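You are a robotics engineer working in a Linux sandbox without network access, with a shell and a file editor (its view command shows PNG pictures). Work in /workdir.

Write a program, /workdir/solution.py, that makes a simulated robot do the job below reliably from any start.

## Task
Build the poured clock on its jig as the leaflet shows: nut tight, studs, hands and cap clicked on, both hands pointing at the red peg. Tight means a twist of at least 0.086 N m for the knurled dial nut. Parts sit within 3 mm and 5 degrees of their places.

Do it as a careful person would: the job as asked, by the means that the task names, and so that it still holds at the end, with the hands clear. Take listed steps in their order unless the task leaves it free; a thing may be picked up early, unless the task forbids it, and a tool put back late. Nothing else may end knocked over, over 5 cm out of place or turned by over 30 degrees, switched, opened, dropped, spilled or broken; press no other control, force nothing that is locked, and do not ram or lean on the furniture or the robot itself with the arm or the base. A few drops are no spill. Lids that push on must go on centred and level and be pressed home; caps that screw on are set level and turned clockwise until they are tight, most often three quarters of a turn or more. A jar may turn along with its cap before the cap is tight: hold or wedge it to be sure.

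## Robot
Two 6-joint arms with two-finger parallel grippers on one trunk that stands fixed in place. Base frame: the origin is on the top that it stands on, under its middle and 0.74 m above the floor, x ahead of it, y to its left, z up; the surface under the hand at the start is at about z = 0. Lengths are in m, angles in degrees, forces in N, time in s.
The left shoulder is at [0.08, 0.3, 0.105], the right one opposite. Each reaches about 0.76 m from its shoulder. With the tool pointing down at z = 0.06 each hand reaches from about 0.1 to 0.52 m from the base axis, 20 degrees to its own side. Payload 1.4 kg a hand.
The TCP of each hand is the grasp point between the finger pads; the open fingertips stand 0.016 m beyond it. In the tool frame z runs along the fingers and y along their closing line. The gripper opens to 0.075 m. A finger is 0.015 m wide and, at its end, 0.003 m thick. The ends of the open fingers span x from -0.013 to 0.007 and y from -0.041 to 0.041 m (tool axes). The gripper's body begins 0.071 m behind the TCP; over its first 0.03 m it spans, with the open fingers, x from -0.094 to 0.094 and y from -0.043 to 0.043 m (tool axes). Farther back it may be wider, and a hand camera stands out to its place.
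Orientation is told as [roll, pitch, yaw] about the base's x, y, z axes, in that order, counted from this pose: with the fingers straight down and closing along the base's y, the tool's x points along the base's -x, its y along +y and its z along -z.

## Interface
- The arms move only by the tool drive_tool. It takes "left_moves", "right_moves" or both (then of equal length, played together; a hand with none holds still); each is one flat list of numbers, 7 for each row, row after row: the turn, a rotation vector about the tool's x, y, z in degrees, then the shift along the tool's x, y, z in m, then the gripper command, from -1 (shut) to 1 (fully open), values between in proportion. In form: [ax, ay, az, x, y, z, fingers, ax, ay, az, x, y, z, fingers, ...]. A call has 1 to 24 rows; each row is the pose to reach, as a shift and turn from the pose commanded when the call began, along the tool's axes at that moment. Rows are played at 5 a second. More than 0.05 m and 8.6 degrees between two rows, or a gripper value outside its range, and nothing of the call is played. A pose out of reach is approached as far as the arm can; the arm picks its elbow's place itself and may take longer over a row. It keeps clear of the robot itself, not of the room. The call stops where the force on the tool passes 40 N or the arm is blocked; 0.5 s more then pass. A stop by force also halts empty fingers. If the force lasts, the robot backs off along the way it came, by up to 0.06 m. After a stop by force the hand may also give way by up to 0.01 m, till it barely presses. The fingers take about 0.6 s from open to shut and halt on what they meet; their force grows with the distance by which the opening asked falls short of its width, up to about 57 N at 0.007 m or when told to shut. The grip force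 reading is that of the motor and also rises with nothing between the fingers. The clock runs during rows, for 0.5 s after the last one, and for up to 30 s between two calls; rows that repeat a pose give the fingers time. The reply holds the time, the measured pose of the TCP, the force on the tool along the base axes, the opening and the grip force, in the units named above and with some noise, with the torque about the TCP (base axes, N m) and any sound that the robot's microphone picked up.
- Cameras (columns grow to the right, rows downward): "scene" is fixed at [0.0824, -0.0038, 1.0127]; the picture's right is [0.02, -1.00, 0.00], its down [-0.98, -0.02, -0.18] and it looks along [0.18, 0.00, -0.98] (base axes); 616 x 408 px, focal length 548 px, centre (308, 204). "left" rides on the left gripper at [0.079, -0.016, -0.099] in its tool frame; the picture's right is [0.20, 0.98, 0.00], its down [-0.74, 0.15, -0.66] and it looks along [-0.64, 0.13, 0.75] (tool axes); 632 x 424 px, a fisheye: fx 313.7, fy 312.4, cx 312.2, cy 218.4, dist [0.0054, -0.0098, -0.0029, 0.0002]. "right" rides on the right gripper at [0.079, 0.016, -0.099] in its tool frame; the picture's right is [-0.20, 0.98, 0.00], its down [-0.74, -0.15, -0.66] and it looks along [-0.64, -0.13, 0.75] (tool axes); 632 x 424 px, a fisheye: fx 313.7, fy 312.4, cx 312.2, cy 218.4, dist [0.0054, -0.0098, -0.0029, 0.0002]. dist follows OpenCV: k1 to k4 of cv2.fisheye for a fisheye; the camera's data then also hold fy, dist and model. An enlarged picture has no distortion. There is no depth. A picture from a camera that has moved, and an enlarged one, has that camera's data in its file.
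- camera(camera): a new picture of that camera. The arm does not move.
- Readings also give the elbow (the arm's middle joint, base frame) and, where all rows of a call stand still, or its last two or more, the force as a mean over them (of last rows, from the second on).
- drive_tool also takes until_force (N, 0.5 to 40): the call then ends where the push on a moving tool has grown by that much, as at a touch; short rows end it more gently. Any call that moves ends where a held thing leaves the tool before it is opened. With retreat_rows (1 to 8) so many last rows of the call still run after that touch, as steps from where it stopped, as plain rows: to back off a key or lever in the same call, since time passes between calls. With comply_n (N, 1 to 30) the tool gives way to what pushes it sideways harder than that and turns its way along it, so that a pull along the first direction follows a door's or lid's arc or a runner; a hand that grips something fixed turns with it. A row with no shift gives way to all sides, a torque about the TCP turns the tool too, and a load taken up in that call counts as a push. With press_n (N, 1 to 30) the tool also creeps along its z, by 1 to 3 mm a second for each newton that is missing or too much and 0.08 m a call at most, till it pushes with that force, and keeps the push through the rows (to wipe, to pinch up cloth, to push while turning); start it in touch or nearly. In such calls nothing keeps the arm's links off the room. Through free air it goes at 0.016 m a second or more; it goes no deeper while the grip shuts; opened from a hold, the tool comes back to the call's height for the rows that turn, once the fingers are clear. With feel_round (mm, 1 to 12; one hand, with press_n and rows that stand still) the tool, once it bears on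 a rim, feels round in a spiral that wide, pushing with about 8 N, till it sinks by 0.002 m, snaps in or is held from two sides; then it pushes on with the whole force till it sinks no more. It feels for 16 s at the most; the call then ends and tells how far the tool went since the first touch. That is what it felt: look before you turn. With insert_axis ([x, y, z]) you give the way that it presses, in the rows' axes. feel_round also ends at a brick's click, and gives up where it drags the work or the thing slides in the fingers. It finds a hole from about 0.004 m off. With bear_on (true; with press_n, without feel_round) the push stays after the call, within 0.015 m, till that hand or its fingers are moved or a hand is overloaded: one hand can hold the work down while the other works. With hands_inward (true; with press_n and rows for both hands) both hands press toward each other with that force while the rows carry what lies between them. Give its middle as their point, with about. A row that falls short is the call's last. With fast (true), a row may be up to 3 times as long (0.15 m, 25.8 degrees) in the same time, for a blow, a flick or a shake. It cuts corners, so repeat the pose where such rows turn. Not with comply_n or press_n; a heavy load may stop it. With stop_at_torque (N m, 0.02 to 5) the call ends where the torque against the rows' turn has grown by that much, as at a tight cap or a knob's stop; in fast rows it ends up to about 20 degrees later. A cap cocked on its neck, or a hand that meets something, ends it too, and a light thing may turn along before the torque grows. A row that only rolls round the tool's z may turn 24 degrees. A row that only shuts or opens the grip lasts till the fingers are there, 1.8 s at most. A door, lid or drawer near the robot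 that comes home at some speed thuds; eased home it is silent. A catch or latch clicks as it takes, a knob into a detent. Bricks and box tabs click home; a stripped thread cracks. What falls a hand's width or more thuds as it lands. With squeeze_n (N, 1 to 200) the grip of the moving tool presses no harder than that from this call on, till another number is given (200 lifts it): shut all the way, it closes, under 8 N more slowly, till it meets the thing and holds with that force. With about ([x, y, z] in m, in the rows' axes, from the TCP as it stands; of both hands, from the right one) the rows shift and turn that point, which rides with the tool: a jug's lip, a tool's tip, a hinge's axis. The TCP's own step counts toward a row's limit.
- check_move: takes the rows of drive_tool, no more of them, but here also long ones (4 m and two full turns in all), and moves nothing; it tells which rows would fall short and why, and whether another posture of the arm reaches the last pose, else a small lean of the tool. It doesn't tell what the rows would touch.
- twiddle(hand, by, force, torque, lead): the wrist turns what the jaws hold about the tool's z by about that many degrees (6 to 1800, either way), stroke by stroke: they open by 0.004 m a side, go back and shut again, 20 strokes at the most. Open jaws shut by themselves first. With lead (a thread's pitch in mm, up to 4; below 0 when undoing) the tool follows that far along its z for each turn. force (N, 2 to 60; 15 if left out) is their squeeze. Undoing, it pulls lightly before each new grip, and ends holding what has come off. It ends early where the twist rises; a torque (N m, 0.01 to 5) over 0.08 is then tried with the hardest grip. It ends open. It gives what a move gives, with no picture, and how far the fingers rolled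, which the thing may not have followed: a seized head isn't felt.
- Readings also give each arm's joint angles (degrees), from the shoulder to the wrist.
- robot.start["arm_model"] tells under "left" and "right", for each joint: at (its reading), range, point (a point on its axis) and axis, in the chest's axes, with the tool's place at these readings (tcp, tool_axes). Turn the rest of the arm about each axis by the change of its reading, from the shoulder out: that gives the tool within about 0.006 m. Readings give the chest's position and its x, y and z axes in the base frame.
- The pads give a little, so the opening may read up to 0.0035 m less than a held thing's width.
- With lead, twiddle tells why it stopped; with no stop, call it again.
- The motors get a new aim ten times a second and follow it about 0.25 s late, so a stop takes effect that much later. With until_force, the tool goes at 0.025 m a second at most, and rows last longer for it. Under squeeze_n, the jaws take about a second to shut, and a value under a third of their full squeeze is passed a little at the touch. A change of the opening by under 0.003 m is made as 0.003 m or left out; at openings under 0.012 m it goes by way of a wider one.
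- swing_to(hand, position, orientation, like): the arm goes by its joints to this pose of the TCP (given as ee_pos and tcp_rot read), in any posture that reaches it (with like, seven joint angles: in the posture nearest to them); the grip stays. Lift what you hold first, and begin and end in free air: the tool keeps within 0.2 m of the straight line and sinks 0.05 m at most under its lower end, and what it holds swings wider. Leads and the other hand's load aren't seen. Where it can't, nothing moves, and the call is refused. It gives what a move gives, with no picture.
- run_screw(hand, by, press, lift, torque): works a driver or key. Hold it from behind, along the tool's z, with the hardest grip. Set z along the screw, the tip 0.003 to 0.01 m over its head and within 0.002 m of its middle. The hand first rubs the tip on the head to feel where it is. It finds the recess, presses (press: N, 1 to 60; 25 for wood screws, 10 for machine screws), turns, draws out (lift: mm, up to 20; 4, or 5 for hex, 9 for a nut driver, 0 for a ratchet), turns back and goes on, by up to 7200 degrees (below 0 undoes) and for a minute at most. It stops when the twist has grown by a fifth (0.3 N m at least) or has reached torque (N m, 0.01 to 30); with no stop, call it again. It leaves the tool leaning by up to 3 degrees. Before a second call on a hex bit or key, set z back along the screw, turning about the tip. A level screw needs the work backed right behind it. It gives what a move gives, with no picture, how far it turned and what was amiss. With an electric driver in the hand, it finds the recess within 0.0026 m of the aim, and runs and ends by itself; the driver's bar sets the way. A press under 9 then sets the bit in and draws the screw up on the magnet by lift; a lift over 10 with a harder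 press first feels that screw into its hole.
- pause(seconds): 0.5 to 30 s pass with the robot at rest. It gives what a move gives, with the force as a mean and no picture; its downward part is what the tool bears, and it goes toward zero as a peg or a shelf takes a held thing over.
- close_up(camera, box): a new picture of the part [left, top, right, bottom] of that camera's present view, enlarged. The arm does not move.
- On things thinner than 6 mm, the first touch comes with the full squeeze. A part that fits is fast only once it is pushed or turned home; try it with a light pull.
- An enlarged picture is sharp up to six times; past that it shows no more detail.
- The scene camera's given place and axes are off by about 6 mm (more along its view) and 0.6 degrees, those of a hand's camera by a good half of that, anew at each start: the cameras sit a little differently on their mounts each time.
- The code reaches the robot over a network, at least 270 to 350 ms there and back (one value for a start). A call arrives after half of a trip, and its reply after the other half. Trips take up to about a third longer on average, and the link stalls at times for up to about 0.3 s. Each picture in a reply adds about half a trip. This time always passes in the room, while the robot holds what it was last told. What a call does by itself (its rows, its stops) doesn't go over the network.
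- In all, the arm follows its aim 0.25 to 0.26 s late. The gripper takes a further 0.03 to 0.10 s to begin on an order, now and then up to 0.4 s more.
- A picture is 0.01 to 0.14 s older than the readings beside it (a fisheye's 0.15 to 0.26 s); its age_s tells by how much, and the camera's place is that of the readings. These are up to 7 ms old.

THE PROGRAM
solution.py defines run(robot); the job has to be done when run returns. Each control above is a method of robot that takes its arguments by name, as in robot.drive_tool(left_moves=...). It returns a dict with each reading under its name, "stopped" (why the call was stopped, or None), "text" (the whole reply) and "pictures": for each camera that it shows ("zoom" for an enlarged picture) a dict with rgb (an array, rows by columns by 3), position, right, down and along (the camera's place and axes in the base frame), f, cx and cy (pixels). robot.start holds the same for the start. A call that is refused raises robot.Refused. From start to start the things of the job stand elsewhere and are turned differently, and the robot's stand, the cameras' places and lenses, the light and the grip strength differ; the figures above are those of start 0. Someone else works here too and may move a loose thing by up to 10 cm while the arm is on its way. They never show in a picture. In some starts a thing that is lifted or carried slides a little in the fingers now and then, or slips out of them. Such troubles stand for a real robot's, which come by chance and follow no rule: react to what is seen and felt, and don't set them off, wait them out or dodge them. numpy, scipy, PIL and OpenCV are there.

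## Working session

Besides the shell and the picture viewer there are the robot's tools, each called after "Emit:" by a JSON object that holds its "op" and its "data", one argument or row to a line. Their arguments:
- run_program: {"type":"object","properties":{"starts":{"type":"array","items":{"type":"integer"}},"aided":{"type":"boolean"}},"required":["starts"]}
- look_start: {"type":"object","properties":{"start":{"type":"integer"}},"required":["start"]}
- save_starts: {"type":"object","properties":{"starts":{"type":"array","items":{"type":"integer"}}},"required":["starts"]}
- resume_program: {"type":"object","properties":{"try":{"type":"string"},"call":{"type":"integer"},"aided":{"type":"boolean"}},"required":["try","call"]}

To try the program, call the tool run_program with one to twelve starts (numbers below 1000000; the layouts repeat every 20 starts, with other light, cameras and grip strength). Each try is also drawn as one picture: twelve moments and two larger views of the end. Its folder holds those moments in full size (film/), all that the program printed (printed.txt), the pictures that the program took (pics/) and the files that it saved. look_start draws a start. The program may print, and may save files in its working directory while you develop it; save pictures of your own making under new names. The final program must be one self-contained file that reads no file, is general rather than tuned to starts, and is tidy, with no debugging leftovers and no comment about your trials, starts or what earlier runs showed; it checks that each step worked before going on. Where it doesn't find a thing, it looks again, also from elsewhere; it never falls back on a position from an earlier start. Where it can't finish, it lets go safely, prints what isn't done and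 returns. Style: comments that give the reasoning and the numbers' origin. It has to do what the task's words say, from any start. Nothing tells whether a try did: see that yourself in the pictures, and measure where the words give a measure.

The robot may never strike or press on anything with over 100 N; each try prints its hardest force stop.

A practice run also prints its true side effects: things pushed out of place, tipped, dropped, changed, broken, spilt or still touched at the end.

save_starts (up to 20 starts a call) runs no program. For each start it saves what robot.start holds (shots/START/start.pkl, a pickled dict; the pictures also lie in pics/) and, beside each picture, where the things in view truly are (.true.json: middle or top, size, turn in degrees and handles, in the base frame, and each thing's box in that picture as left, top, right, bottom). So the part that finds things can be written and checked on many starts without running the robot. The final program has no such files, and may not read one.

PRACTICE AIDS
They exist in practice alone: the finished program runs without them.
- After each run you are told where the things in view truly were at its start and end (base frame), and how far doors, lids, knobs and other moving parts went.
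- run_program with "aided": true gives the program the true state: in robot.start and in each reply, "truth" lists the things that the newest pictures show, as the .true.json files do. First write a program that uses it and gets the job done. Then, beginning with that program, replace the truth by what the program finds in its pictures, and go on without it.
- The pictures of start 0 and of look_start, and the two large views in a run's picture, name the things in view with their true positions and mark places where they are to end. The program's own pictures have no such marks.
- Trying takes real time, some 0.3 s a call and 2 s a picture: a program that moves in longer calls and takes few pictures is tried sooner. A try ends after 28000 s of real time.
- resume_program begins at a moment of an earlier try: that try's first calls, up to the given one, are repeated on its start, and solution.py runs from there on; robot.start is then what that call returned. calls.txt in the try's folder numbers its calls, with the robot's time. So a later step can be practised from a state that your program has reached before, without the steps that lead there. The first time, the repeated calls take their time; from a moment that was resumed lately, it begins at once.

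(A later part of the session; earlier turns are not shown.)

```bash
cd /workdir && cat src/e_parts.py src/d_fit.py
```

```text
# ---------------------------------------------------------------- the parts (mm, measured in close-ups)

def oblong(x0, x1, y0, y1):
    return [(x0, y0), (x1, y0), (x1, y1), (x0, y1)]


def drum(radius, bottom, top, x=0, y=0):
    return x, y, [(radius, bottom), (radius, top)]


# The outline of the two fingers, fully open: the tip's far edge on the inner face, and the outer edge on the camera's side.
FINGER = Shape(spacing=0.4, lines=[
    [(x, side * (37.5 + out), z) for x, out, z in points] for side in (1, -1) for points in (
        [(5.6, 0, 15.7), (-4.4, 0, 16), (-15.7, 0, 4.6)],
        [(6, 1.2, 16), (6, 2.1, 16.1), (6, 2.8, 15.2), (6, 5.3, 1), (6, 6.4, -5)])])

# Every part's frame has its origin on its axis, at its underside (a stud's: under its head).
STUD_HOLES = [(60.2, 0), (0, 60.2), (-60.2, 0), (0, -60.2)]
PEG_RADIUS = 79.3
FACE = Shape([drum(89.9, 0, 5)], rings=[(x, y, radius, 5) for x, y in [(0, 0), (PEG_RADIUS, 0)] + STUD_HOLES
                                      for radius in (4.3, 7.4)])
HOLE = Shape(rings=[(0, 0, 4.3, 0), (0, 0, 7.4, 0)], spacing=0.5)
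# From the bottom up: the threaded bush, the hour pipe, the minute arbor and the cap's pin, each with a chamfer.
SHAFT_PROFILE = [(4, 16), (4, 33.2), (3.3, 34), (2.75, 34), (2.75, 40.6), (2, 41.7), (1.8, 41.7), (1.8, 48.6),
                 (1.25, 49.5), (1, 49.5), (1, 53.7), (0.45, 54.5)]
MOVEMENT = Shape([(0, 0, SHAFT_PROFILE)], cushion=(28, 16, 2.5), spacing=0.8)
SHAFT = Shape([(0, 0, SHAFT_PROFILE)], spacing=0.4)
JIG = Shape([drum(7.8, 18, 38, x, y) for x in (50, -50) for y in (50, -50)] + [(PEG_RADIUS, 0, [(3, 18), (3, 42), (1.5, 46)])],
            [(oblong(-89.8, 89.8, -74.6, 74.6), 0, 18)]
            + [(oblong(-33, 33, *sorted((29 * s, 33 * s))), 18, 26) for s in (1, -1)]
            + [(oblong(*sorted((29 * t, 33 * t)), *sorted((14 * s, 29 * s))), 18, 26) for s in (1, -1) for t in (1, -1)],
            spacing=2)
WASHER = Shape([drum(14, 0, 4)], rings=[(0, 0, 4.55, 4)], spacing=0.7)
NUT = Shape([drum(10.8, 0, 8)], rings=[(0, 0, 4.35, 8)], spacing=0.7)
CAP = Shape([(0, 0, [(6.1, 0), (6.1, 7.8), (5, 9.1), (3, 10)])], spacing=0.5)
STUD = Shape([(0, 0, [(2.6, -4.5), (3.85, -2.5), (3.85, 0), (7, 0), (7, 7.7), (4.6, 9.6)])], spacing=0.5)
HOUR, MINUTE = (Shape([drum(7.5, 0, 7.6)], [([(6.5, -3), (waist, -half), (tip, 0), (waist, half), (6.5, 3)], 0, 2)],
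                      [(0, 0, bore, 7.6)], spacing=0.7)
                for waist, half, tip, bore in [(32.2, 5.5, 45.8, 2.95), (47.6, 4, 67.6, 2.05)])
# The parts board: its rack for the studs, and the rests and pins of the washer, the two hands and the nut.
RACK_HOLES = [(-80, y) for y in (95, 53, 11, -31)]
BOARD = Shape([drum(10, 9, 16, -20, 0), drum(3, 16, 21, -20, 0), drum(2.8, 9, 15, -75, -85)]
              + [drum(5.8, 9, 16, x, y) for x, y in [(46, 0), (78, 0), (21, -54), (68, -54)]],
              [(oblong(-104.8, 104.8, -129.8, 129.8), 0, 9), (oblong(-94, -66, -46, 110), 9, 17.5)],
              [(x, y, 5, 17.5) for x, y in RACK_HOLES], spacing=2.5)


# ---------------------------------------------------------------- fitting outlines to pictures

class Shape:
    """A part's edges in its own frame, given in mm.

    turned: upright bodies of revolution (x, y, [(radius, z), ...] from the bottom up);
    blocks: convex prisms (corners anticlockwise, bottom, top);
    rings: circles (x, y, radius, z) such as the mouths of holes; lines: open polylines;
    cushion: a square box with rounded edges (half width, height, radius), of which only the outline shows clearly.
    """

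    def __init__(self, turned=(), blocks=(), rings=(), lines=(), cushion=None, spacing=1.0):
        self.turned = [(np.array([x, y, 0]) * MM, np.array(profile) * MM) for x, y, profile in turned]
        self.blocks = [(np.array(corners) * MM, low * MM, high * MM) for corners, low, high in blocks]
        self.spacing = spacing * MM
        lines = [np.array(points) * MM for points in lines]
        for corners, low, high in self.blocks:
            lines += [np.array([(*c, z) for c in [*corners, corners[0]]]) for z in (low, high)]
            lines += [np.array([(*c, low), (*c, high)]) for c in corners]
        pieces = [self._along(a, b) for points in lines for a, b in zip(points, points[1:])]
        pieces += [self._ring(*np.array(ring) * MM) for ring in rings]
        # A blunt corner of a profile shows only where it is the outline: where just one of its faces is in sight.
        self.blunt, self.cones = [], []
        for axis, profile in self.turned:
            normals = np.vstack([(0, -1), unit(np.diff(profile, axis=0))[:, ::-1] * [1, -1], (0, 1)])
            self.cones += [(axis, *cone) for cone in zip(profile, profile[1:], normals[1:]) if cone[2][0] > 0.05]
            for corner, below, above in zip(profile, normals, normals[1:]):
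                ring = self._ring(*axis[:2], *corner)
                if below @ above < 0.65:
                    pieces.append(ring)
                else:
                    out = np.cross(ring[:, 3:], UP)
                    self.blunt.append((ring, *(out * normal[0] + UP * normal[1] for normal in (below, above))))
        self.sharp = np.vstack(pieces)
        self.points = np.vstack([self.sharp] + [ring for ring, _, _ in self.blunt])[:, :3]
        self.rounding = 0.0
        if cushion:
            half, height, self.rounding = np.array(cushion) * MM
            box = np.array([[-half, -half, 0], [half, half, height]])
            self.core = box + [[self.rounding], [-self.rounding]]
            ends = np.array(list(itertools.product(*self.core.T)))
            self.spine = np.vstack([self._along(a, b) for a, b in itertools.combinations(ends, 2) if sum(a != b) == 1])
            self.points = np.vstack([self.points, self.spine[:, :3] + self.rounding * np.sign(self.spine[:, :3] - box.mean(0))])
        self.bounds = np.array([self.points.min(0), self.points.max(0)])

    def _along(self, a, b):
        count = max(int(round(length(np.subtract(b, a)) / self.spacing)), 1)
        points = a + np.outer((np.arange(count) + 0.5) / count, np.subtract(b, a))
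        return np.c_[points, np.tile(unit(np.subtract(b, a)), (count, 1))]

    def _ring(self, x, y, radius, z):
        a = np.linspace(0, 2 * np.pi, max(int(2 * np.pi * radius / self.spacing), 8), endpoint=False)
        return np.c_[x + radius * np.cos(a), y + radius * np.sin(a), z + 0 * a, -np.sin(a), np.cos(a), 0 * a]

    def distance(self, points):
        """Roughly how far the points (own frame) lie outside the shape; below 0 inside it."""
        x, y, z = np.moveaxis(points, -1, 0)
        solids = []
        for axis, profile in self.turned:
            radius = np.interp(z, profile[:, 1], profile[:, 0])
            solids.append(np.max([np.hypot(x - axis[0], y - axis[1]) - radius, profile[0, 1] - z, z - profile[-1, 1]], 0))
        for corners, low, high in self.blocks:
            sides = zip(corners, unit(np.roll(corners, -1, 0) - corners))
            solids.append(np.max([along[1] * (x - a[0]) - along[0] * (y - a[1]) for a, along in sides] + [low - z, z - high], 0))
        if self.rounding:
            solids.append(np.linalg.norm(points - np.clip(points, *self.core), axis=-1) - self.rounding)
        return np.min(solids, 0)

    def hides(self, points, eye, skin=0.05 * MM):
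        """Which points the shape hides from the eye (own frame)."""
        if not (self.turned or self.blocks):
            return np.zeros(len(points), bool)
        return (self.distance(sight_lines(points, eye, self.bounds + [[-MM], [MM]])) < -skin).any(1)

    def edges(self, eye):
        """Points and directions of the edges that show from eye (own frame); 4 mm of the eye's place hardly matter."""
        return self._edges(*np.round(eye / (4 * MM)))

    @functools.lru_cache(400)
    def _edges(self, *steps):
        eye, pieces = np.array(steps) * 4 * MM, [self.sharp]
        for ring, below, above in self.blunt:
            sight = eye - ring[:, :3]
            pieces.append(ring[np.sum(sight * below, 1) * np.sum(sight * above, 1) < 0])
        for axis, low, high, normal in self.cones:
            toward = eye - axis
            cosine = (low[0] - normal[1] / normal[0] * (toward[2] - low[1])) / max(length(toward[:2]), 1e-6)
            for sign in (-1, 1) if abs(cosine) < 1 else ():
                out = heading(bearing(toward) + sign * np.degrees(np.arccos(cosine)))
                pieces.append(self._along(axis + low[0] * out + low[1] * UP, axis + high[0] * out + high[1] * UP))
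        if self.rounding:
            out = self.rounding * unit(np.cross(self.spine[:, 3:], eye - self.spine[:, :3]))
            pieces += [self.spine + sign * np.c_[out, 0 * out] for sign in (1, -1)]
        edges = np.vstack(pieces)
        edges = edges[~self.hides(edges[:, :3], eye)]
        return edges[:, :3], edges[:, 3:]


def sight_lines(points, eye, bounds):
    """Points along the way from each point to the eye, spread over the stretch that lies within a box."""
    way = unit(eye - points)
    crossings = (bounds[:, None] - points) / np.where(np.abs(way) < 1e-6, 1e-6, way)
    enter = np.maximum(crossings.min(0).max(1), 0.3 * MM)
    leave = np.maximum(crossings.max(0).min(1), enter)
    steps = enter[:, None] + (leave - enter)[:, None] * np.linspace(0, 1, 36) ** 1.5
    return points[:, None] + way[:, None] * steps[..., None]


# The fingers in the tool frame, measured in close-ups. The edge on the camera's side is straight, the tip is
# 10.5 mm wide, and the far edge ramps away at 39 degrees; they thicken from 2.5 mm at the tip.
TIP_Z, TIP_NEAR, TIP_FAR = 16 * MM, 6 * MM, -4.4 * MM


def behind_fingers(points, eye, opening, margin=0.5 * MM):
    """Which points the fingers or the gripper's body hide from the eye (tool frame)."""
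    bounds = np.array([[-0.094, -0.06, -0.09], [0.013, 0.06, TIP_Z + margin]])
    x, y, z = np.moveaxis(sight_lines(points, eye, bounds), -1, 0)
    up = TIP_Z - z
    across = np.abs(y) - opening / 2
    thickness = 2.5 * MM + 0.17 * up + 0.15 * np.maximum(up - 0.025, 0)
    finger = ((up > -margin) & (x < TIP_NEAR + margin) & (x > TIP_FAR - 0.8 * np.maximum(up, 0) - margin)
              & (across > -margin) & (across < thickness + margin))
    return (finger | ((z < margin - 0.071) & (x < 0.012 + margin) & (x > -0.094) & (np.abs(y) < 0.043 + margin))).any(1)


class Edges:
    """A picture prepared for outline fitting."""

    def __init__(self, picture):
        self.picture = picture
        self.image = cv2.GaussianBlur(np.sqrt(picture.rgb.astype(np.float32) + 8), (0, 0), 1.2)
        gx, gy = (cv2.Sobel(self.image, cv2.CV_32F, dx, 1 - dx, scale=0.125) for dx in (1, 0))
        xx, yy, xy = (gx * gx).sum(2), (gy * gy).sum(2), (gx * gy).sum(2)
        # The slope that counts as half an edge: well over the grain, which the flattest quarter of the picture shows.
        self.floor = max(4 * np.sqrt(np.percentile(xx + yy, 25)), 0.04)
        # Edge direction as a doubled angle, so that clutter averages out to nothing.
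        self.field = np.dstack([xx - yy, 2 * xy]) / (xx + yy + self.floor ** 2)[..., None]
        self.blurred = {}

    def outline(self, shape, pose, hidden_by=()):
        """The shape's visible edge points in the base frame, their pixels and the edges' normals there."""
        picture = self.picture
        points, directions = shape.edges(pose.inv() @ picture.pose.p)
        points, directions = pose @ points, directions @ pose.R.T
        pixels = picture.project(points)
        along = picture.project(points + 0.1 * MM * directions) - pixels
        keep = picture.inside(pixels, 4)
        if shape is not FINGER:
            keep &= ~behind_fingers(picture.tool.inv() @ points, picture.tool.inv() @ picture.pose.p, picture.opening)
        nearer = points + MM * unit(picture.pose.p - points)  # so that a surface does not hide what rests on it
        for other in hidden_by:
            keep &= ~other.shape.hides(other.pose.inv() @ nearer, other.pose.inv() @ picture.pose.p, -0.3 * MM)
        return points[keep], pixels[keep], unit(along[keep])[:, ::-1] * [1, -1]

    def scores(self, pixels, normals, shifts, blur):
        """How well the outline lies along edges (0 for chance, near 1 for all of it) at each pixel shift."""
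        if blur not in self.blurred:
            self.blurred[blur] = cv2.GaussianBlur(self.field, (0, 0), blur)
        doubled = np.c_[normals[:, 0] ** 2 - normals[:, 1] ** 2, 2 * normals[:, 0] * normals[:, 1]]
        found = sample(self.blurred[blur], shifts[:, None] + pixels)
        return np.einsum("snc,nc->s", found, doubled) / max(len(pixels), 1)

    def offsets(self, pixels, normals, reach):
        """Pixels along each normal to the best edge near by, and how distinct that edge is (0 to 1)."""
        steps = np.arange(-reach - 1.5, reach + 2, 0.5)
        profile = sample(self.image, pixels[:, None] + normals[:, None] * steps[:, None])
        slope = np.linalg.norm(profile[:, 2:] - profile[:, :-2], axis=2)
        peaks = np.zeros_like(slope[:, 1:-1])
        middle = slope[:, 1:-1]
        is_peak = (middle >= slope[:, :-2]) & (middle >= slope[:, 2:])
        peaks[is_peak] = np.sqrt(middle[is_peak])
        best = np.argmax(peaks * np.exp(-0.7 * (steps[2:-2] / reach) ** 2), 1)
        rows = np.arange(len(best))
        before, top, after = (slope[rows, best + i] for i in range(3))
        refined = 0.25 * (before - after) / np.minimum(before - 2 * top + after, -1e-6)
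        return steps[2:-2][best] + np.clip(refined, -0.25, 0.25), is_peak[rows, best] * top ** 2 / (top ** 2 + self.floor ** 2)


def nudged(pose, change):
    """A pose turned about its own origin (degrees) and shifted (mm), both along the base axes."""
    return Pose(pose.p + change[3:] * MM, turn(change[:3]) @ pose.R)


def search(edges, shape, poses, reach, hidden_by=()):
    """Try each pose shifted level by up to reach; returns (score, pose) of each, best first."""
    picture, found = edges.picture, []
    for pose in poses:
        _, pixels, normals = edges.outline(shape, pose, hidden_by)
        if len(pixels) < 12:
            continue
        thinned = slice(None, None, max(len(pixels) // 120, 1))
        middle = picture.project(pose.p)
        radius = reach * picture.focal[0] / length(pose.p - picture.pose.p)
        step = max(int(round(radius / 22)), 2)
        grid = np.arange(-(radius // step), radius // step + 1) * step
        shifts = np.stack(np.meshgrid(grid, grid), -1).reshape(-1, 2)
        shifts = shifts[np.linalg.norm(shifts, axis=1) <= radius]
        scores = edges.scores(pixels[thinned], normals[thinned], shifts, step * 0.8)
        found.append((float(scores.max()), Pose(picture.on_level(middle + shifts[scores.argmax()], pose.p[2]), pose.R)))
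    return sorted(found, key=lambda entry: -entry[0])


def refine(views, shape, pose, spread, hidden_by=(), reaches=(9, 6, 4, 3, 2.5), frame=np.eye(3)):
    """Least squares of a shape's pose on the edges of one or more pictures; returns (score, pose).

    spread: how far the pose may be off, in degrees about and mm along the axes of frame.
    """
    basis = np.vstack([np.c_[frame, 0 * frame], np.c_[0 * frame, frame]]) * np.array(spread, float)
    first, state = pose, np.zeros(6)
    for reach in reaches:
        rows = []
        for edges in views:
            points, pixels, normals = edges.outline(shape, pose, hidden_by)
            if len(points) < 6:
                continue
            offsets, weights = edges.offsets(pixels, normals, reach)
            motions = [np.radians(np.cross(b[:3], points - pose.p)) + b[3:] * MM for b in basis.T]
            slope = [100 * np.sum((edges.picture.project(points + 0.01 * m) - pixels) * normals, 1) for m in motions]
            rows.append(np.c_[np.transpose(slope), offsets, weights])
        if not rows:
            return 0.0, pose
        rows, step = np.vstack(rows), np.zeros(6)
        slope, offsets, weights = rows[:, :6], rows[:, 6], rows[:, 7]
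        for _ in range(6):
            # Neighbouring points err together, so each counts as if good to 2 pixels only.
            trust = weights / (1 + ((offsets - slope @ step) / (0.3 * reach)) ** 2) ** 2 / 2.0 ** 2
            step = np.linalg.solve(slope.T * trust @ slope + np.eye(6), slope.T * trust @ offsets - state)
        state += step
        pose = nudged(first, basis @ state)
    outlines = [(edges, *edges.outline(shape, pose, hidden_by)[1:]) for edges in views]
    total = sum(len(pixels) * edges.scores(pixels, normals, np.zeros((1, 2)), 0.7)[0]
                for edges, pixels, normals in outlines if len(pixels))
    return float(total / max(sum(len(pixels) for _, pixels, _ in outlines), 12)), pose


def fit(edges, shape, poses, reach, spread, hidden_by=()):
    """The best (score, pose) of a shape in one picture, starting from rough poses that are good to reach."""
    rough = search(edges, shape, poses, reach, hidden_by)[:5]
    fits = [refine([edges], shape, pose, spread, hidden_by) for _, pose in rough]
    return max(fits, key=lambda entry: entry[0], default=(0.0, poses[0]))
```

```bash
cd /workdir && cat src/f_survey.py src/g_find.py
```

```text
# ---------------------------------------------------------------- the survey

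# Views for the right hand, mirrored for the left: x, y, z (m), then yaw, lean and roll (degrees). They cover the
# table and vary every joint. The fingertips stay over 90 mm high, as the arms are not calibrated yet.
SURVEY = [(0.33, -0.25, 0.12, 0, 25, 0), (0.33, -0.27, 0.13, 0, 0, -25), (0.28, -0.31, 0.12, -85, 0, 0),
          (0.25, -0.33, 0.15, -85, 30, 0), (0.21, -0.38, 0.15, 0, 0, 0), (0.20, -0.20, 0.15, 0, 0, 0),
          (0.29, -0.25, 0.11, 0, 0, 0), (0.30, -0.22, 0.12, 90, 0, 0), (0.26, -0.20, 0.15, 100, 30, 0),
          (0.30, 0.0, 0.115, 110, 5, 0), (0.31, 0.02, 0.12, 50, 30, 0), (0.29, 0.0, 0.115, 0, 5, 0),
          (0.28, -0.02, 0.115, -45, 0, 0)]


def view_pose(arm, x, y, z, yaw, lean, roll):
    flip = -arm.side
    return Pose([x, flip * y, z], tool_axes(flip * yaw, lean, flip * roll))


def park(arm):
    arm.travel(view_pose(arm, 0.22, -0.42, 0.12, -30, 15, 0), FULL_OPENING)


def tour(cell):
    """Pictures of the whole table, by one arm after the other."""
    pictures = []
    for arm in sorted(cell.arms.values(), key=lambda arm: abs(arm.pose.p[1])):
        for view in SURVEY:
            arm.travel(view_pose(arm, *view), FULL_OPENING, shake=0.3)
            pictures.append(arm.picture())
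        park(arm)
    return pictures


def calibrate(cell, pictures):
    """Calibrate both arms on the table's own marks, and put the pictures' cameras where they truly were."""
    own = {hand: [picture for picture in pictures if picture.hand == hand] for hand in HANDS}
    tracks = tracks_between(pictures, masks := {hand: hand_mask(own[hand]) for hand in HANDS})
    miss = adjust_bundle(pictures, {hand: arm.model for hand, arm in cell.arms.items()}, tracks)
    note("bundle miss", miss)
    for hand, arm in cell.arms.items():
        arm.aim, arm.mask, arm.table = None, masks[hand], table_tint(own[hand], masks[hand])
        views = [Edges(arm.close_up(arm.pose @ [0, side * 0.0385, 0.01], 0.014)) for side in (1, -1)]
        score, fingers = refine(views, FINGER, arm.pose, [0.1, 0.1, 0.1, 3, 3, 3], reaches=(30, 20, 14, 9, 6, 4, 3, 2.5))
        arm.fix = arm.pose.inv() @ fingers
        note(hand, "fix", score, arm.fix.p * 1000)
        for picture in own[hand]:
            picture.tool = picture.pose @ arm.view().pose.inv() @ arm.pose


# ---------------------------------------------------------------- finding things

# Colours as log brightness, log red/green and log green/blue, counted from the table's own colour, which takes
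# out the light and the camera's cast. Each entry: the mean as measured in pictures, and a generous spread.
TINT = np.array([[1 / 3, 1 / 3, 1 / 3], [1, -1, 0], [0, 1, -1]], np.float32)
WOOD = (-0.28, 0.19, 0.17), (0.35, 0.08, 0.09)
GREY = (0.15, -0.10, -0.18), (0.35, 0.06, 0.08)
WHITE = (0.65, -0.10, -0.16), (0.35, 0.07, 0.10)
BLACK = (-1.05, -0.09, -0.21), (0.40, 0.08, 0.12)
RED = (-0.50, 0.86, -0.06), (0.50, 0.30, 0.20)
BLUE = (-0.05, -0.70, -0.40), (0.45, 0.35, 0.20)
YELLOW = (-0.02, 0.08, 0.86), (0.30, 0.12, 0.25)
BRASS = (-0.55, 0.13, 0.70), (0.45, 0.12, 0.28)


class Kind:
    """A kind of thing: how it looks, how it can rest and how it is held (mm, degrees, N).

    cut: the height in its own frame whose section shows best from above; level: about where that lies over the table.
    hold: its width between the pads, the fingertips' height over its underside, and the squeeze.
    period: the turn after which it looks the same (0: it is round).
    mark: a colour and points that have it, where the outline leaves open which way it faces.
    rest: the height at which it always lies; tilts: the angles at which it can also come to rest.
    """

    def __init__(self, name, shape, colour, cut, level, hold=(0, 0, 0), period=0, mark=None, rest=None, tilts=(), count=1):
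        self.name, self.shape, self.colour, self.cut, self.level = name, shape, colour, cut * MM, level * MM
        self.width, self.tips, self.squeeze = hold[0] * MM, hold[1] * MM, hold[2]
        self.period, self.mark, self.rest, self.tilts, self.count = period, mark, rest, tilts, count
        self.middle = UP * shape.bounds[:, 2].mean()

    def resting(self, place, R):
        """The pose with these axes in which it rests on place, its middle straight above."""
        return Pose(place - flat(R @ self.middle, (self.shape.points @ R[2]).min()), R)


PEG_MARK = RED, [(PEG_RADIUS, 0, z) for z in range(26, 44, 3)]
RACK_MARK = WOOD, [(x, y, 17.5) for x in (-90, -70) for y in range(-40, 110, 10)]
RING_MARK = RED, [np.array([PEG_RADIUS, 0, 5]) + 5.8 * heading(angle) for angle in range(0, 360, 45)]
# The washer is rubber and is squeezed lightly; what gets pressed home is held hard, so that it does not slide.
KINDS = {kind.name: kind for kind in [
    Kind("jig", JIG, WOOD, 17, 18, period=360, mark=PEG_MARK, rest=0),
    Kind("board", BOARD, GREY, 8, 12, period=360, mark=RACK_MARK, rest=0),
    Kind("face", FACE, BLUE, 4, 36, (25.5, 2.2, 35), period=360, mark=RING_MARK, rest=31),
    Kind("movement", MOVEMENT, BLACK, 13, 18, (56, 4, 30), period=90),
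    Kind("washer", WASHER, RED, 3, 18, (28, 0.4, 10)),
    Kind("minute hand", MINUTE, YELLOW, 1, 18, (15, 2.5, 45), period=360),
    Kind("hour hand", HOUR, YELLOW, 1, 18, (15, 2.5, 45), period=360),
    Kind("nut", NUT, BRASS, 7, 12, (21.6, 2, 30), tilts=[90]),
    Kind("stud", STUD, WHITE, 4, 18, (14, 1.5, 45), tilts=[90, 180], count=4),
    Kind("cap", CAP, BLACK, 5, 12, (12.2, 2, 45), tilts=[90, 180])]}


class Thing:
    """A thing and where it is."""

    def __init__(self, kind, pose, floor=0.0, shape=None):
        self.kind, self.shape, self.pose = kind, shape or kind.shape, pose
        self.floor = floor  # the height of what it rests on
        self.held = None  # its pose in the tool frame while it is held

    @property
    def middle(self):
        return self.pose @ self.kind.middle


def tilt_of(pose):
    return float(np.degrees(np.arccos(np.clip(pose.R[2, 2], -1, 1))))


def gaps(points, things):
    """How far each point lies from the table and from the things."""
    nearest = points[..., 2]
    for thing in things:
        nearest = np.minimum(nearest, thing.shape.distance(thing.pose.inv() @ points))
    return nearest


def floors_at(kind, place, things):
    """The heights of the surfaces on which this kind could rest at place."""
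    if kind.rest is not None:
        return [kind.rest * MM]
    radius = -0.6 * kind.shape.bounds[0, 0]
    spots = flat(place) + radius * np.array([np.zeros(3)] + [heading(angle) for angle in range(0, 360, 45)])
    heights = np.arange(-0.25, 60, 0.5) * MM
    solid = gaps(spots[:, None] + heights[:, None] * UP, things) < 0
    return np.unique((solid * (heights + 0.25 * MM)).max(1))


def rack_holes(board):
    return [board.pose @ (np.array([x, y, 17.5]) * MM) for x, y in RACK_HOLES]


def upright_poses(kind, place, R, things):
    """The poses in which this kind could stand on place: a stud may also have its stem in a hole of the rack."""
    holes = [hole for thing in things if thing.shape is BOARD and kind.shape is STUD for hole in rack_holes(thing)]
    return [kind.resting(place, R)] + [Pose(place) for hole in holes if length(hole - place) < 6 * MM]


CELL = 1.5 * MM
GRID = np.stack(np.meshgrid(np.arange(0.07, 0.50, CELL), np.arange(-0.58, 0.52, CELL), [0.0], indexing="ij"), -1)[:, :, 0]


def tints(picture):
    return np.log(picture.rgb.astype(np.float32) + 8) @ TINT.T


def likeness(tint, colour):
    mean, spread = np.array(colour, np.float32)
    return np.exp(-0.5 * (((tint - mean) / spread) ** 2).sum(-1))


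def table_tint(pictures, mask):
    """The table fills most of the ground that one hand's survey pictures show, so its tint is their median."""
    seen = [(tints(picture), picture.project(GRID[::4, ::4])) for picture in pictures]
    return np.median(np.vstack([sample(tint, pixels)[sample(mask, pixels) > 0] for tint, pixels in seen]), 0)


class Overview:
    """Plain pictures from several places, taken together."""

    def __init__(self, pictures, arms):
        self.pictures, self.masks = pictures, [arms[picture.hand].mask for picture in pictures]
        self.tints = [tints(picture) - arms[picture.hand].table for picture in pictures]
        self.edges = [Edges(picture) for picture in pictures]
        self.plans = {}

    def sights(self, points):
        """For each picture: the pixels of an (n, m, 3) array of points, and a weight for how well it shows them."""
        sights = []
        for picture, mask in zip(self.pictures, self.masks):
            pixels = picture.project(points).astype(np.float32)
            away = points - picture.pose.p
            weight = (away[..., 2] / np.sum(away ** 2, -1)) ** 2 * cv2.remap(mask, pixels, None, cv2.INTER_NEAREST)
            sights.append((pixels, weight.astype(np.float32)))
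        return sights

    def votes(self, sights, colour):
        """How far the pictures agree that each point has this colour (0 to 1); a lone far sight counts little."""
        total = sum(weight * sample(likeness(tint, colour), pixels) for tint, (pixels, weight) in zip(self.tints, sights))
        return total / (sum(weight for _, weight in sights) + 2.0)

    def candidates(self, kind, level):
        """Poses at which the kind's colour fills its outline and stops there, best first, with that contrast."""
        if level not in self.plans:
            self.plans[level] = self.sights(GRID + UP * level)
        votes = self.votes(self.plans[level], kind.colour)
        band = 5 * MM
        half = int((np.linalg.norm(kind.shape.points[:, :2], axis=1).max() + band) / CELL) + 1
        patch = GRID[:2 * half + 1, :2 * half + 1] - GRID[half, half] + UP * kind.cut
        turns = [turn(UP * yaw) for yaw in np.arange(0, 1 if kind.shape is FACE else kind.period or 1, 5)]
        contrasts = []
        for R in turns:
            distance = kind.shape.distance(patch @ R)
            inside, around = distance < 0, (distance > CELL) & (distance < band)
            contrasts.append(cv2.filter2D(votes, -1, (inside / inside.sum() - around / around.sum()).astype(np.float32)))
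        best, which, found = np.max(contrasts, 0), np.argmax(contrasts, 0), []
        for _ in range(kind.count + 3):
            peak = np.unravel_index(best.argmax(), best.shape)
            found.append((float(best[peak]), Pose(GRID[peak] + UP * level, turns[which[peak]])))
            best[np.linalg.norm(GRID - GRID[peak], axis=-1) < max(0.7 * half * CELL, 0.011)] = -1
        return [(contrast, pose) for contrast, pose in found if contrast > 0.4 * found[0][0] or contrast > 0.2]

    def facing(self, kind, pose):
        """The pose turned so that the kind's mark lies where its colour shows."""
        colour, points = kind.mark
        turns = np.arange(0, 360, 2 if kind.shape is FACE else 180)
        poses = [Pose(flat(pose.p, kind.rest * MM), turn(UP * yaw) @ pose.R) for yaw in turns]
        marks = np.array([turned @ (np.array(points) * MM) for turned in poses])
        return poses[self.votes(self.sights(marks), colour).mean(1).argmax()]

    def outlined(self, kind, rough, floors):
        """The score and the thing that fit the five best pictures, given a rough pose and what it may rest on."""
        weights = np.ravel([weight for _, weight in self.sights(rough.p[None, None])])
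        views = [self.edges[i] for i in np.argsort(-weights)[:5] if weights[i] > 0]
        heights = floors_at(kind, rough.p, floors)
        guesses = [(pose, z) for z in heights for pose in upright_poses(kind, flat(rough.p, z), rough.R, floors)]
        slant = 4 * (kind.shape is MOVEMENT)  # it is wide enough to lean on the board's edge, by about 9 degrees
        if slant and len(heights) > 1:
            guesses += [(kind.resting(flat(rough.p, heights[0]), turn(9 * heading(way)) @ rough.R), heights[0])
                        for way in range(0, 360, 45)]
        spread = [slant, slant, 5 * bool(kind.period), 5, 5, 0.3 + slant]
        score, pose, z = max(((*refine(views, kind.shape, pose, spread), z) for pose, z in guesses), key=lambda f: f[0])
        if tilt_of(pose) < 3:
            pose = Pose(pose.p, turn(UP * bearing(pose.R[:, 0])))
            pose = pose.moved(UP * (min((guess.p[2] for guess, _ in guesses), key=lambda h: abs(h - pose.p[2])) - pose.p[2]))
        return score, Thing(kind, pose, z)

    def find(self, kind, known, levels):
        """Things of this kind beside the known ones, likeliest first: by colour, then by their outlines."""
        found = []
        for level in levels:
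            for contrast, rough in self.candidates(kind, level):
                rough = rough if kind.mark is None else self.facing(kind, rough)
                score, thing = self.outlined(kind, rough, [other for other in known if other.kind.rest is not None])
                found.append((score + contrast, thing))
        things = []
        for score, thing in sorted(found, key=lambda entry: -entry[0]):
            alike = [other for other in known + things if other.kind.colour is kind.colour]
            if score > 0.35 and gaps(thing.pose @ (UP * kind.cut), alike) > MM:
                things.append(thing)
                note("  seen", kind.name, score, thing.pose.p * 1000, bearing(thing.pose.R[:, 0]), tilt_of(thing.pose))
        return things
```

```bash
cd /workdir && cat src/h_bench.py
```

```text
# ---------------------------------------------------------------- choosing a grip

YAWS = range(-180, 180, 15)
TIP_CORNERS = np.array([[TIP_NEAR, 0, TIP_Z], [TIP_FAR, 0, TIP_Z]])
# For turning a part over: the point of the pads that takes it, and the middle of the round side that they take.
PAD, WAIST = TIP_CORNERS.mean(0) - 2.7 * MM * UP, 3.9 * MM * UP
LET_GO = 8 * MM  # how much wider than a part the fingers open to leave it


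@functools.lru_cache(None)
def hand_points(opening):
    """Points on the fingers, and 4 mm under the gripper's body (tool frame)."""
    points = [(x, side * (opening / 2 + out), TIP_Z - up)
              for up in np.array([0, 2, 4, 7, 10, 14, 18, 24, 32, 42, 55]) * MM
              for x in np.linspace(TIP_FAR - 0.8 * up, TIP_NEAR, 4 + int(up / 0.008))
              for out in (0, 2.8 * MM + 0.17 * up) for side in (1, -1)]
    return np.array(points + list(itertools.product(np.linspace(-0.094, 0.094, 17), np.linspace(-0.043, 0.043, 9), [-0.067])))


def tips_at(point, yaw, lean):
    """The tool pose whose fingertips cross the upright through point, with their lower corner level with it."""
    R = tool_axes(yaw, lean)
    near, far = TIP_CORNERS @ R.T
    crossing = far + (near - far) * (0.5 + 0.43 * np.sin(np.radians(lean)))
    return Pose(point - flat(crossing, min(near[2], far[2])), R)


def off_floor(pose, floor):
    """The tool pose, raised as far as the fingertips need to clear a floor."""
    return pose.moved(UP * max(floor + 1.2 * MM - (pose @ TIP_CORNERS)[:, 2].min(), 0))


def upright_grips(thing):
    """(cost, tool pose, opening) of the grips in which an upright thing can be mounted.

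    A lean of 16 degrees suits the arms' reach best. The fingers keep off a hand's blade if they can.
    """
    kind = thing.kind
    if thing.shape is FACE:
        yield from face_grips(thing)
        return
    for yaw, lean in itertools.product(range(0, 360, 90) if kind.period == 90 else YAWS, (16, 8, 24, 0, 32, -12)):
        cost = abs(lean - 16) / 6 + 2 * (kind.period == 360 and abs(wrap(yaw, 180)) > 50)
        for extra, gap in ((0, 12 * MM), (3, 7 * MM)):
            yield cost + extra, thing.pose @ tips_at(UP * kind.tips, yaw, lean), kind.width + gap


def face_grips(face):
    """The face is far wider than the jaws. One fingertip's corner goes into a stud hole, the other takes the rim."""
    lean, opening, depth = 35, 31 * MM, 5 * MM - face.kind.tips
    slope = np.tan(np.radians(lean))
    for hole, side in itertools.product(range(0, 360, 90), (90, -90)):
        R = tool_axes(hole + side, lean)
        # The corner is shifted so that the part of it that dips under the surface lies in the middle of the hole.
        corner = (heading(hole) * (0.062 + opening / 2) + UP * face.kind.tips
                  - heading(hole + side) * depth * (1 / slope - slope) / 2)
        yield 0, face.pose @ Pose(corner - R @ TIP_CORNERS[0], R), opening


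def pad_grips(thing, yaws, leans):
    """(cost, tool pose, opening) of grips that take a thing round its waist, however it rests."""
    for yaw, lean, (cost, gap) in itertools.product(yaws, leans, ((0, 12 * MM), (3, 7 * MM))):
        R = tool_axes(yaw, lean)
        yield cost, off_floor(Pose(thing.pose @ WAIST - R @ PAD, R), thing.floor), thing.kind.width + gap


def turning_grips(thing):
    """Grips from which leaning the hand the other way turns the thing toward upright."""
    if tilt_of(thing.pose) > 135:
        return pad_grips(thing, YAWS, (40, 36, 32, -32, -36, -40))
    top = bearing(thing.pose.R[:, 2])
    return [*pad_grips(thing, [top], range(-40, -20, 4)), *pad_grips(thing, [top + 180], range(24, 44, 4))]


def carrying_grips(thing):
    """Grips that only have to move a thing. The jaws swing a lying one round if they meet it askew."""
    if not thing.kind.tilts:
        return upright_grips(thing)
    return [(cost + 6 * abs(grip.R[:, 1] @ thing.pose.R[:, 2]), grip, opening)
            for cost, grip, opening in pad_grips(thing, YAWS, (0, 16, -16, -24, -32, -40))]


class Planner:
    """Rates the poses of one arm among the things as they stand now."""

    def __init__(self, arm, things):
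        self.arm, self.things, self.costs, self.reachable = arm, things, {}, {}

    @staticmethod
    def key(pose):
        return (*np.round(pose.p / (2 * MM)), *np.round(pose.R[:, :2].ravel() * 30))

    def cost(self, pose, opening):
        """0 with 4 mm of room and 10 degrees to every joint's limit, more with less, infinite without."""
        key = (*self.key(pose), opening)
        if key not in self.costs:
            self.costs[key] = np.inf
            slack = min(self.arm.slack(pose), self.arm.slack(pose.moved(UP * 0.025)))
            if slack > 1:
                points = pose @ hand_points(opening)
                # The fingertips are meant to be near their floor, so the room is taken a little higher.
                touching, room = gaps(np.array([points, points + 4 * MM * UP]), self.things).min(1)
                twist = wrap(bearing(np.cross(pose.R[:, 1], UP)) - bearing(self.arm.outward(pose.p)))
                if touching > 0 and room > 0.8 * MM:
                    self.costs[key] = 2 * max(4 - room / MM, 0) + 0.3 * max(10 - slack, 0) + abs(twist) / 90
        return self.costs[key]

    def can_reach(self, pose):
        key = self.key(pose)
        if key not in self.reachable:
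            self.reachable[key] = self.arm.can_reach(pose)
        return self.reachable[key]

    def plan(self, thing, grips, goals):
        """The cheapest (grip, opening, goal, tool pose there) that is clear at both ends, or None.

        goals gives (cost, pose of the thing) for each way that the thing may be held.
        """
        plans = []
        for extra, grip, opening in grips:
            cost, held = extra + self.cost(grip, opening), grip.inv() @ thing.pose
            for more, goal in goals(held) if cost < np.inf else ():
                end = goal @ held.inv()
                plans.append((cost + more + self.cost(end, thing.kind.width + LET_GO), grip, opening, goal, end))
        for cost, grip, opening, goal, end in sorted(plans, key=lambda plan: plan[0]):
            if cost < np.inf and self.can_reach(grip) and self.can_reach(end):
                note("plan", thing.kind.name, cost, grip, opening * 1000, end)
                return grip, opening, goal, end
        return None


# ---------------------------------------------------------------- the things on the table

SEEN = 0.3  # an outline's score from which a thing counts as seen; chance gives up to 0.2


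class Bench:
    """Keeps track of the things, and finds, turns and takes the loose ones."""

    def __init__(self, cell):
        self.cell = cell
        self.fixed = []  # the jig, the board and what is mounted
        self.loose = {}  # by name: the sightings, likeliest first
        self.keep_out = []
        pictures = tour(cell)
        calibrate(cell, pictures)
        self.sort_out(pictures)

    def mounted(self, name):
        return [thing for thing in self.fixed if thing.kind.name == name]

    def others(self, thing=None):
        """All things but this one, without the unlikely sightings."""
        likely = [other for name, seen in self.loose.items() for other in seen[:KINDS[name].count - len(self.mounted(name))]]
        return [other for other in self.fixed + likely if other is not thing]

    def hiding(self, thing):
        return [other for other in self.others(thing) if other.kind.name != "board" or thing.floor > 0]

    def sort_out(self, pictures):
        """Find all that is not mounted yet."""
        overview, self.loose = Overview(pictures, self.cell.arms), {}
        for name, kind in KINDS.items():
            if len(self.mounted(name)) < kind.count:
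                # What has slipped from the fingers may lie on the mounted face.
                levels = [kind.level] + [0.048] * len(self.mounted("face"))
                self.loose[name] = overview.find(kind, self.others(), levels)
            if name in ("jig", "board") and self.loose.get(name):
                self.fixed.append(self.loose.pop(name)[0])
        for board in self.mounted("board"):
            # Past the board's far edge stand the leaflet and other things that the outlines do not cover.
            edge = (board.pose @ BOARD.points)[:, 0].max() / MM + 25
            self.keep_out = [Thing(None, Pose(), shape=Shape(blocks=[(oblong(edge, 900, -900, 900), 0, 75)], spacing=500))]

    def look_round(self):
        self.sort_out(tour(self.cell))

    def the(self, name):
        """The jig, the board or a part that is mounted."""
        if not self.mounted(name):
            self.look_round()
        if not self.mounted(name):
            raise Trouble(f"the {name} is nowhere to be seen")
        return self.mounted(name)[0]

    def planner(self, arm, thing):
        return Planner(arm, self.others(thing) + self.keep_out)

    def use(self, hand):
        """This arm, with the other one out of its way."""
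        other = self.cell.arms["left" if hand == "right" else "right"]
        if other.side * other.pose.p[1] < 0.35:
            park(other)
        return self.cell.arms[hand]

    # ------------------------------------------------------------ looking

    def look(self, arm, things, margin):
        """A close-up of as much of the things as lies near the hand."""
        points = np.vstack([thing.pose @ thing.shape.points for thing in things])
        distance = np.linalg.norm(points - arm.pose.p, axis=1)
        return Edges(arm.close_up(points[distance < max(0.085, np.percentile(distance, 20))], margin + 2 * MM))

    def spot(self, arm, thing, reach, poses=None, needed=SEEN):
        """Measure a resting thing anew; it is lost if it is not within reach."""
        aslant = thing.shape is MOVEMENT and tilt_of(thing.pose) > 1
        yaw = 10 if poses else 3 if thing.kind.period or tilt_of(thing.pose) > 1 else 0
        spread = [2 * aslant, 2 * aslant, yaw, 3, 3, 1.0 * aslant]
        score, pose = fit(self.look(arm, [thing], reach), thing.shape, poses or [thing.pose], reach, spread, self.hiding(thing))
        note("spot", thing.kind.name, score, pose.p * 1000, tilt_of(pose), (pose.p - thing.pose.p) * 1000)
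        if score < needed:
            raise Lost(f"the {thing.kind.name} is not where it was seen")
        thing.pose = pose

    def examine(self, arm, thing):
        """Go and see in a close-up whether a sighting is true, and how the thing rests."""
        kind, planner = thing.kind, self.planner(arm, thing)
        over = flat(thing.middle, (thing.pose @ thing.shape.points)[:, 2].max() + 0.015)
        views = [(abs(lean - 8) / 6 + planner.cost(pose := tips_at(over, yaw, lean), 0.05), pose)
                 for yaw in YAWS for lean in (8, 20, 32, -8, -20)]
        view = next((pose for cost, pose in sorted(views, key=lambda v: v[0]) if cost < np.inf and arm.can_reach(pose)), None)
        if view is None:
            raise Lost(f"the {kind.name} is out of reach")
        arm.travel(view, FULL_OPENING if kind.width > 0.025 else 0.05)
        place, poses = flat(thing.middle, thing.floor), None
        if kind.tilts:
            poses = upright_poses(kind, place, np.eye(3), self.fixed)
            poses += [kind.resting(place, tool_axes(yaw) @ FINGERS_DOWN @ turn([0, tilt, 0]))
                      for tilt in kind.tilts for yaw in (YAWS if tilt == 90 else [0])]
        self.spot(arm, thing, 10 * MM, poses)

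    def locate(self, name):
        """The arm for a thing of this name, and the thing as it rests now; looks round again if none is seen."""
        for _ in range(3):
            for thing in list(self.loose[name]):
                arm = self.use("left" if thing.pose.p[1] > 0.14 or name == "face" else "right")
                try:
                    self.examine(arm, thing)
                    return arm, thing
                except Lost:
                    self.loose[name].remove(thing)
            self.look_round()
        raise Trouble(f"the {name} is nowhere to be seen")

    def check_hold(self, arm, edges=None, hidden_by=()):
        """Measure how the load sits in the fingers. If it has slid, it has gone down and swung about the pads."""
        thing, tool = arm.load, arm.pose
        before = thing.pose = tool @ thing.held
        edges, spread = edges or self.look(arm, [thing], 4 * MM), [1.5, 1.5, 1, 0.7, 0.7, 0.4]
        score, pose = refine([edges], thing.shape, before, spread, hidden_by)
        slid = [(about(tool @ PAD, swing * tool.R[:, 1]) @ before).moved(-UP * drop * MM)
                for swing in range(-15, 16, 5) for drop in range(6)]
        other_score, other = fit(edges, thing.shape, slid, 1.5 * MM, spread, hidden_by)
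        note("hold", thing.kind.name, score, (pose.p - before.p) * 1000, turn_of(pose.R @ before.R.T), "or", other_score, (other.p - before.p) * 1000, turn_of(other.R @ before.R.T))
        thing.pose = other if other_score > max(score + 0.1, SEEN) else pose
        thing.held = tool.inv() @ thing.pose

    # ------------------------------------------------------------ taking and leaving

    def take(self, arm, thing, grip, opening, square=True):
        """Grip the thing, looking at it again on the way down, and lift it. square: the pads meet it squarely."""
        kind, local = thing.kind, thing.pose.inv() @ grip
        hover = 8 * MM + min((thing.pose @ thing.shape.points)[:, 2].max() - (grip @ TIP_CORNERS)[:, 2].min(), 0.014)
        arm.travel(grip.moved(UP * hover), opening, shake=0.3)
        self.spot(arm, thing, 5 * MM)
        grip = thing.pose @ local
        arm.go(grip.moved(UP * (hover - 3 * MM)), shake=0.3)
        arm.go(grip.moved(-UP * 0.5 * MM), stride=2 * MM, touch=True, shake=0.3)
        note("miss", (arm.pose.p - grip.p) * 1000)
        if arm.pose.p[2] - grip.p[2] > 2.2 * MM:
            raise Lost(f"the fingers do not get down to the {kind.name}")
        arm.set_fingers(0, 7, squeeze_n=kind.squeeze)
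        note("width", arm.width * 1000)
        if not -5 * MM < arm.width - kind.width < 4 * MM:
            arm.set_fingers(opening, 4)
            raise Lost(f"the fingers have missed the {kind.name}")
        if square:
            self.spot(arm, thing, 3 * MM, needed=0)
        self.loose[kind.name].remove(thing)
        arm.load, thing.held = thing, arm.pose.inv() @ thing.pose
        arm.go(arm.pose.moved(UP * 0.014), stride=3.5 * MM)
        if square:
            self.check_hold(arm)

    def release(self, arm):
        """Stop pressing, open the fingers a little and rise off the thing."""
        thing = arm.load
        arm.go(arm.pose, touch=True)
        thing.pose, arm.load = arm.pose @ thing.held, None
        arm.set_fingers(0.031 if thing.shape is FACE else thing.kind.width + LET_GO, 4)
        arm.go(arm.pose.moved(UP * 0.022), stride=6 * MM)

    def clear_places(self, arm, thing):
        """The places nearest to a thing that are level and bare all round it, at a handy distance from the arm."""
        places, things = GRID[::20, ::20].reshape(-1, 3), self.others(thing) + self.keep_out
        places = [p for p in places if 0.19 < length(arm.outward(p)) < 0.33 and p[0] > 0.12 and -0.48 < p[1] * -arm.side < 0.02]
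        size = np.linalg.norm(thing.shape.points[:, :2], axis=1).max() + 0.016
        around, found = np.array([heading(angle) * size * part for angle in YAWS for part in (0.3, 0.65, 1)]), []
        for place in sorted(places, key=lambda p: length(p - thing.pose.p)):
            for z in (0, BOARD.blocks[0][2]):
                if gaps(flat(place, z + MM) + around, things).min() > 0 > gaps(flat(place, z - MM) + around, things).max():
                    found.append(flat(place, z))
        return found[:10]

    def resting_goals(self, arm, thing, tilt, planner):
        """For Planner.plan: poses in which to set a thing down, so that it settles at this tilt.

        A stud stands safely only in the rack. Anything that is still to be turned needs room for the next grip.
        """
        kind = thing.kind
        holes = [hole for hole in rack_holes(self.the("board")) if gaps(hole + 4 * MM * UP, self.others(thing)) > 2 * MM]
        in_rack = kind.shape is STUD and tilt == 0
        places = holes if in_rack else self.clear_places(arm, thing)

        @functools.lru_cache(None)
        def next_cost(index, top):
            lying = Thing(kind, kind.resting(places[index], turn(UP * top) @ turn([0, 90, 0])), places[index][2])
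            return min([20] + [planner.cost(grip, opening) for _, grip, opening in turning_grips(lying)
                               if 35 < 180 - tilt_of(grip) < 37])

        def goals(held):
            misses = {lean: abs(tilt_of(Pose(R=tool_axes(0, lean)) @ held) - tilt) for lean in range(-48, 49, 4)}
            for lean, yaw in itertools.product(sorted(misses, key=lambda a: misses[a] + abs(a) / 50)[:5], YAWS):
                R = tool_axes(yaw, lean) @ held.R
                for index, place in enumerate(places if misses[lean] < 27 else ()):
                    goal = kind.resting(place, R)
                    if in_rack:  # the stem in the hole, and the head's lower edge on the rack
                        goal = Pose(place + flat(2.5 * MM * R[:, 2], 7 * MM * length(R[:2, 2])), R)
                    later = next_cost(index, round(bearing(R[:, 2]) / 15) * 15) if tilt == 90 else 0
                    yield misses[lean] / 2 + later, off_floor(goal @ held.inv(), place[2]) @ held
        return goals

    def set_down(self, arm, goal, end):
        """Leave the load at a resting goal, with the tool at end; it becomes the first sighting of its kind."""
        thing = arm.load
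        end = end.moved(flat(goal @ thing.kind.middle - end @ thing.held @ thing.kind.middle))
        arm.travel(end.moved(UP * 8 * MM), shake=0.3)
        arm.go(end.moved(-UP * MM), stride=1.5 * MM, touch=True, shake=0.3)
        if thing.shape is STUD and tilt_of(goal) < 45:
            circle(arm, end.moved(-UP * MM))
        note("set down", (arm.pose.p - end.p) * 1000, arm.reading("wrist_force"))
        self.release(arm)
        thing.floor = max(floors_at(thing.kind, thing.middle, self.fixed))
        self.loose[thing.kind.name].insert(0, thing)

    def put_away(self):
        """Set down whatever is held at a clear place."""
        for arm in self.cell.arms.values():
            if arm.load is not None:
                thing = arm.load
                arm.go(*arm.route(arm.pose)[:2])
                planner = self.planner(arm, thing)
                goals = self.resting_goals(arm, thing, round(tilt_of(arm.pose @ thing.held) / 90) * 90, planner)
                ends = [(cost + planner.cost(end := goal @ thing.held.inv(), thing.kind.width + LET_GO), goal, end)
                        for cost, goal in goals(thing.held)]
                for cost, goal, end in sorted(ends, key=lambda entry: entry[0]):
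                    if cost < np.inf and planner.can_reach(end):
                        self.set_down(arm, goal, end)
                        break

    def fetch(self, name, seats):
        """Take a thing in a grip that suits one of the seats; returns the arm and that seat.

        A thing that has tumbled is turned a quarter at a time: taken with the hand leaning one way, and set down
        with it leaning the other way. A thing in a tight spot is first carried to a clear one.
        """
        for _ in range(8):
            arm, thing = self.locate(name)
            planner, tilt, square = self.planner(arm, thing), round(tilt_of(thing.pose) / 90) * 90, True
            if tilt == 0:
                plan = planner.plan(thing, upright_grips(thing), lambda held: [(0, seat) for seat in seats])
                if plan:
                    self.take(arm, thing, *plan[:2])
                    return arm, plan[2]
            else:
                plan = planner.plan(thing, turning_grips(thing), self.resting_goals(arm, thing, tilt - 90, planner))
            if not plan:
                plan, square = planner.plan(thing, carrying_grips(thing), self.resting_goals(arm, thing, tilt, planner)), tilt != 90
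            if not plan:
                raise Trouble(f"there is no way to grip the {name}")
            self.take(arm, thing, *plan[:2], square)
            self.set_down(arm, *plan[2:])
        raise Trouble(f"the {name} does not come to stand upright")


def circle(arm, pose):
    """Rub round in a spiral from 3 mm out to the middle: a part that rests on a rim drops in on the way."""
    arm.go(*[pose.moved(heading(90 * row) * 3 * MM * (1 - row / 22)) for row in range(23)], touch=True)
```

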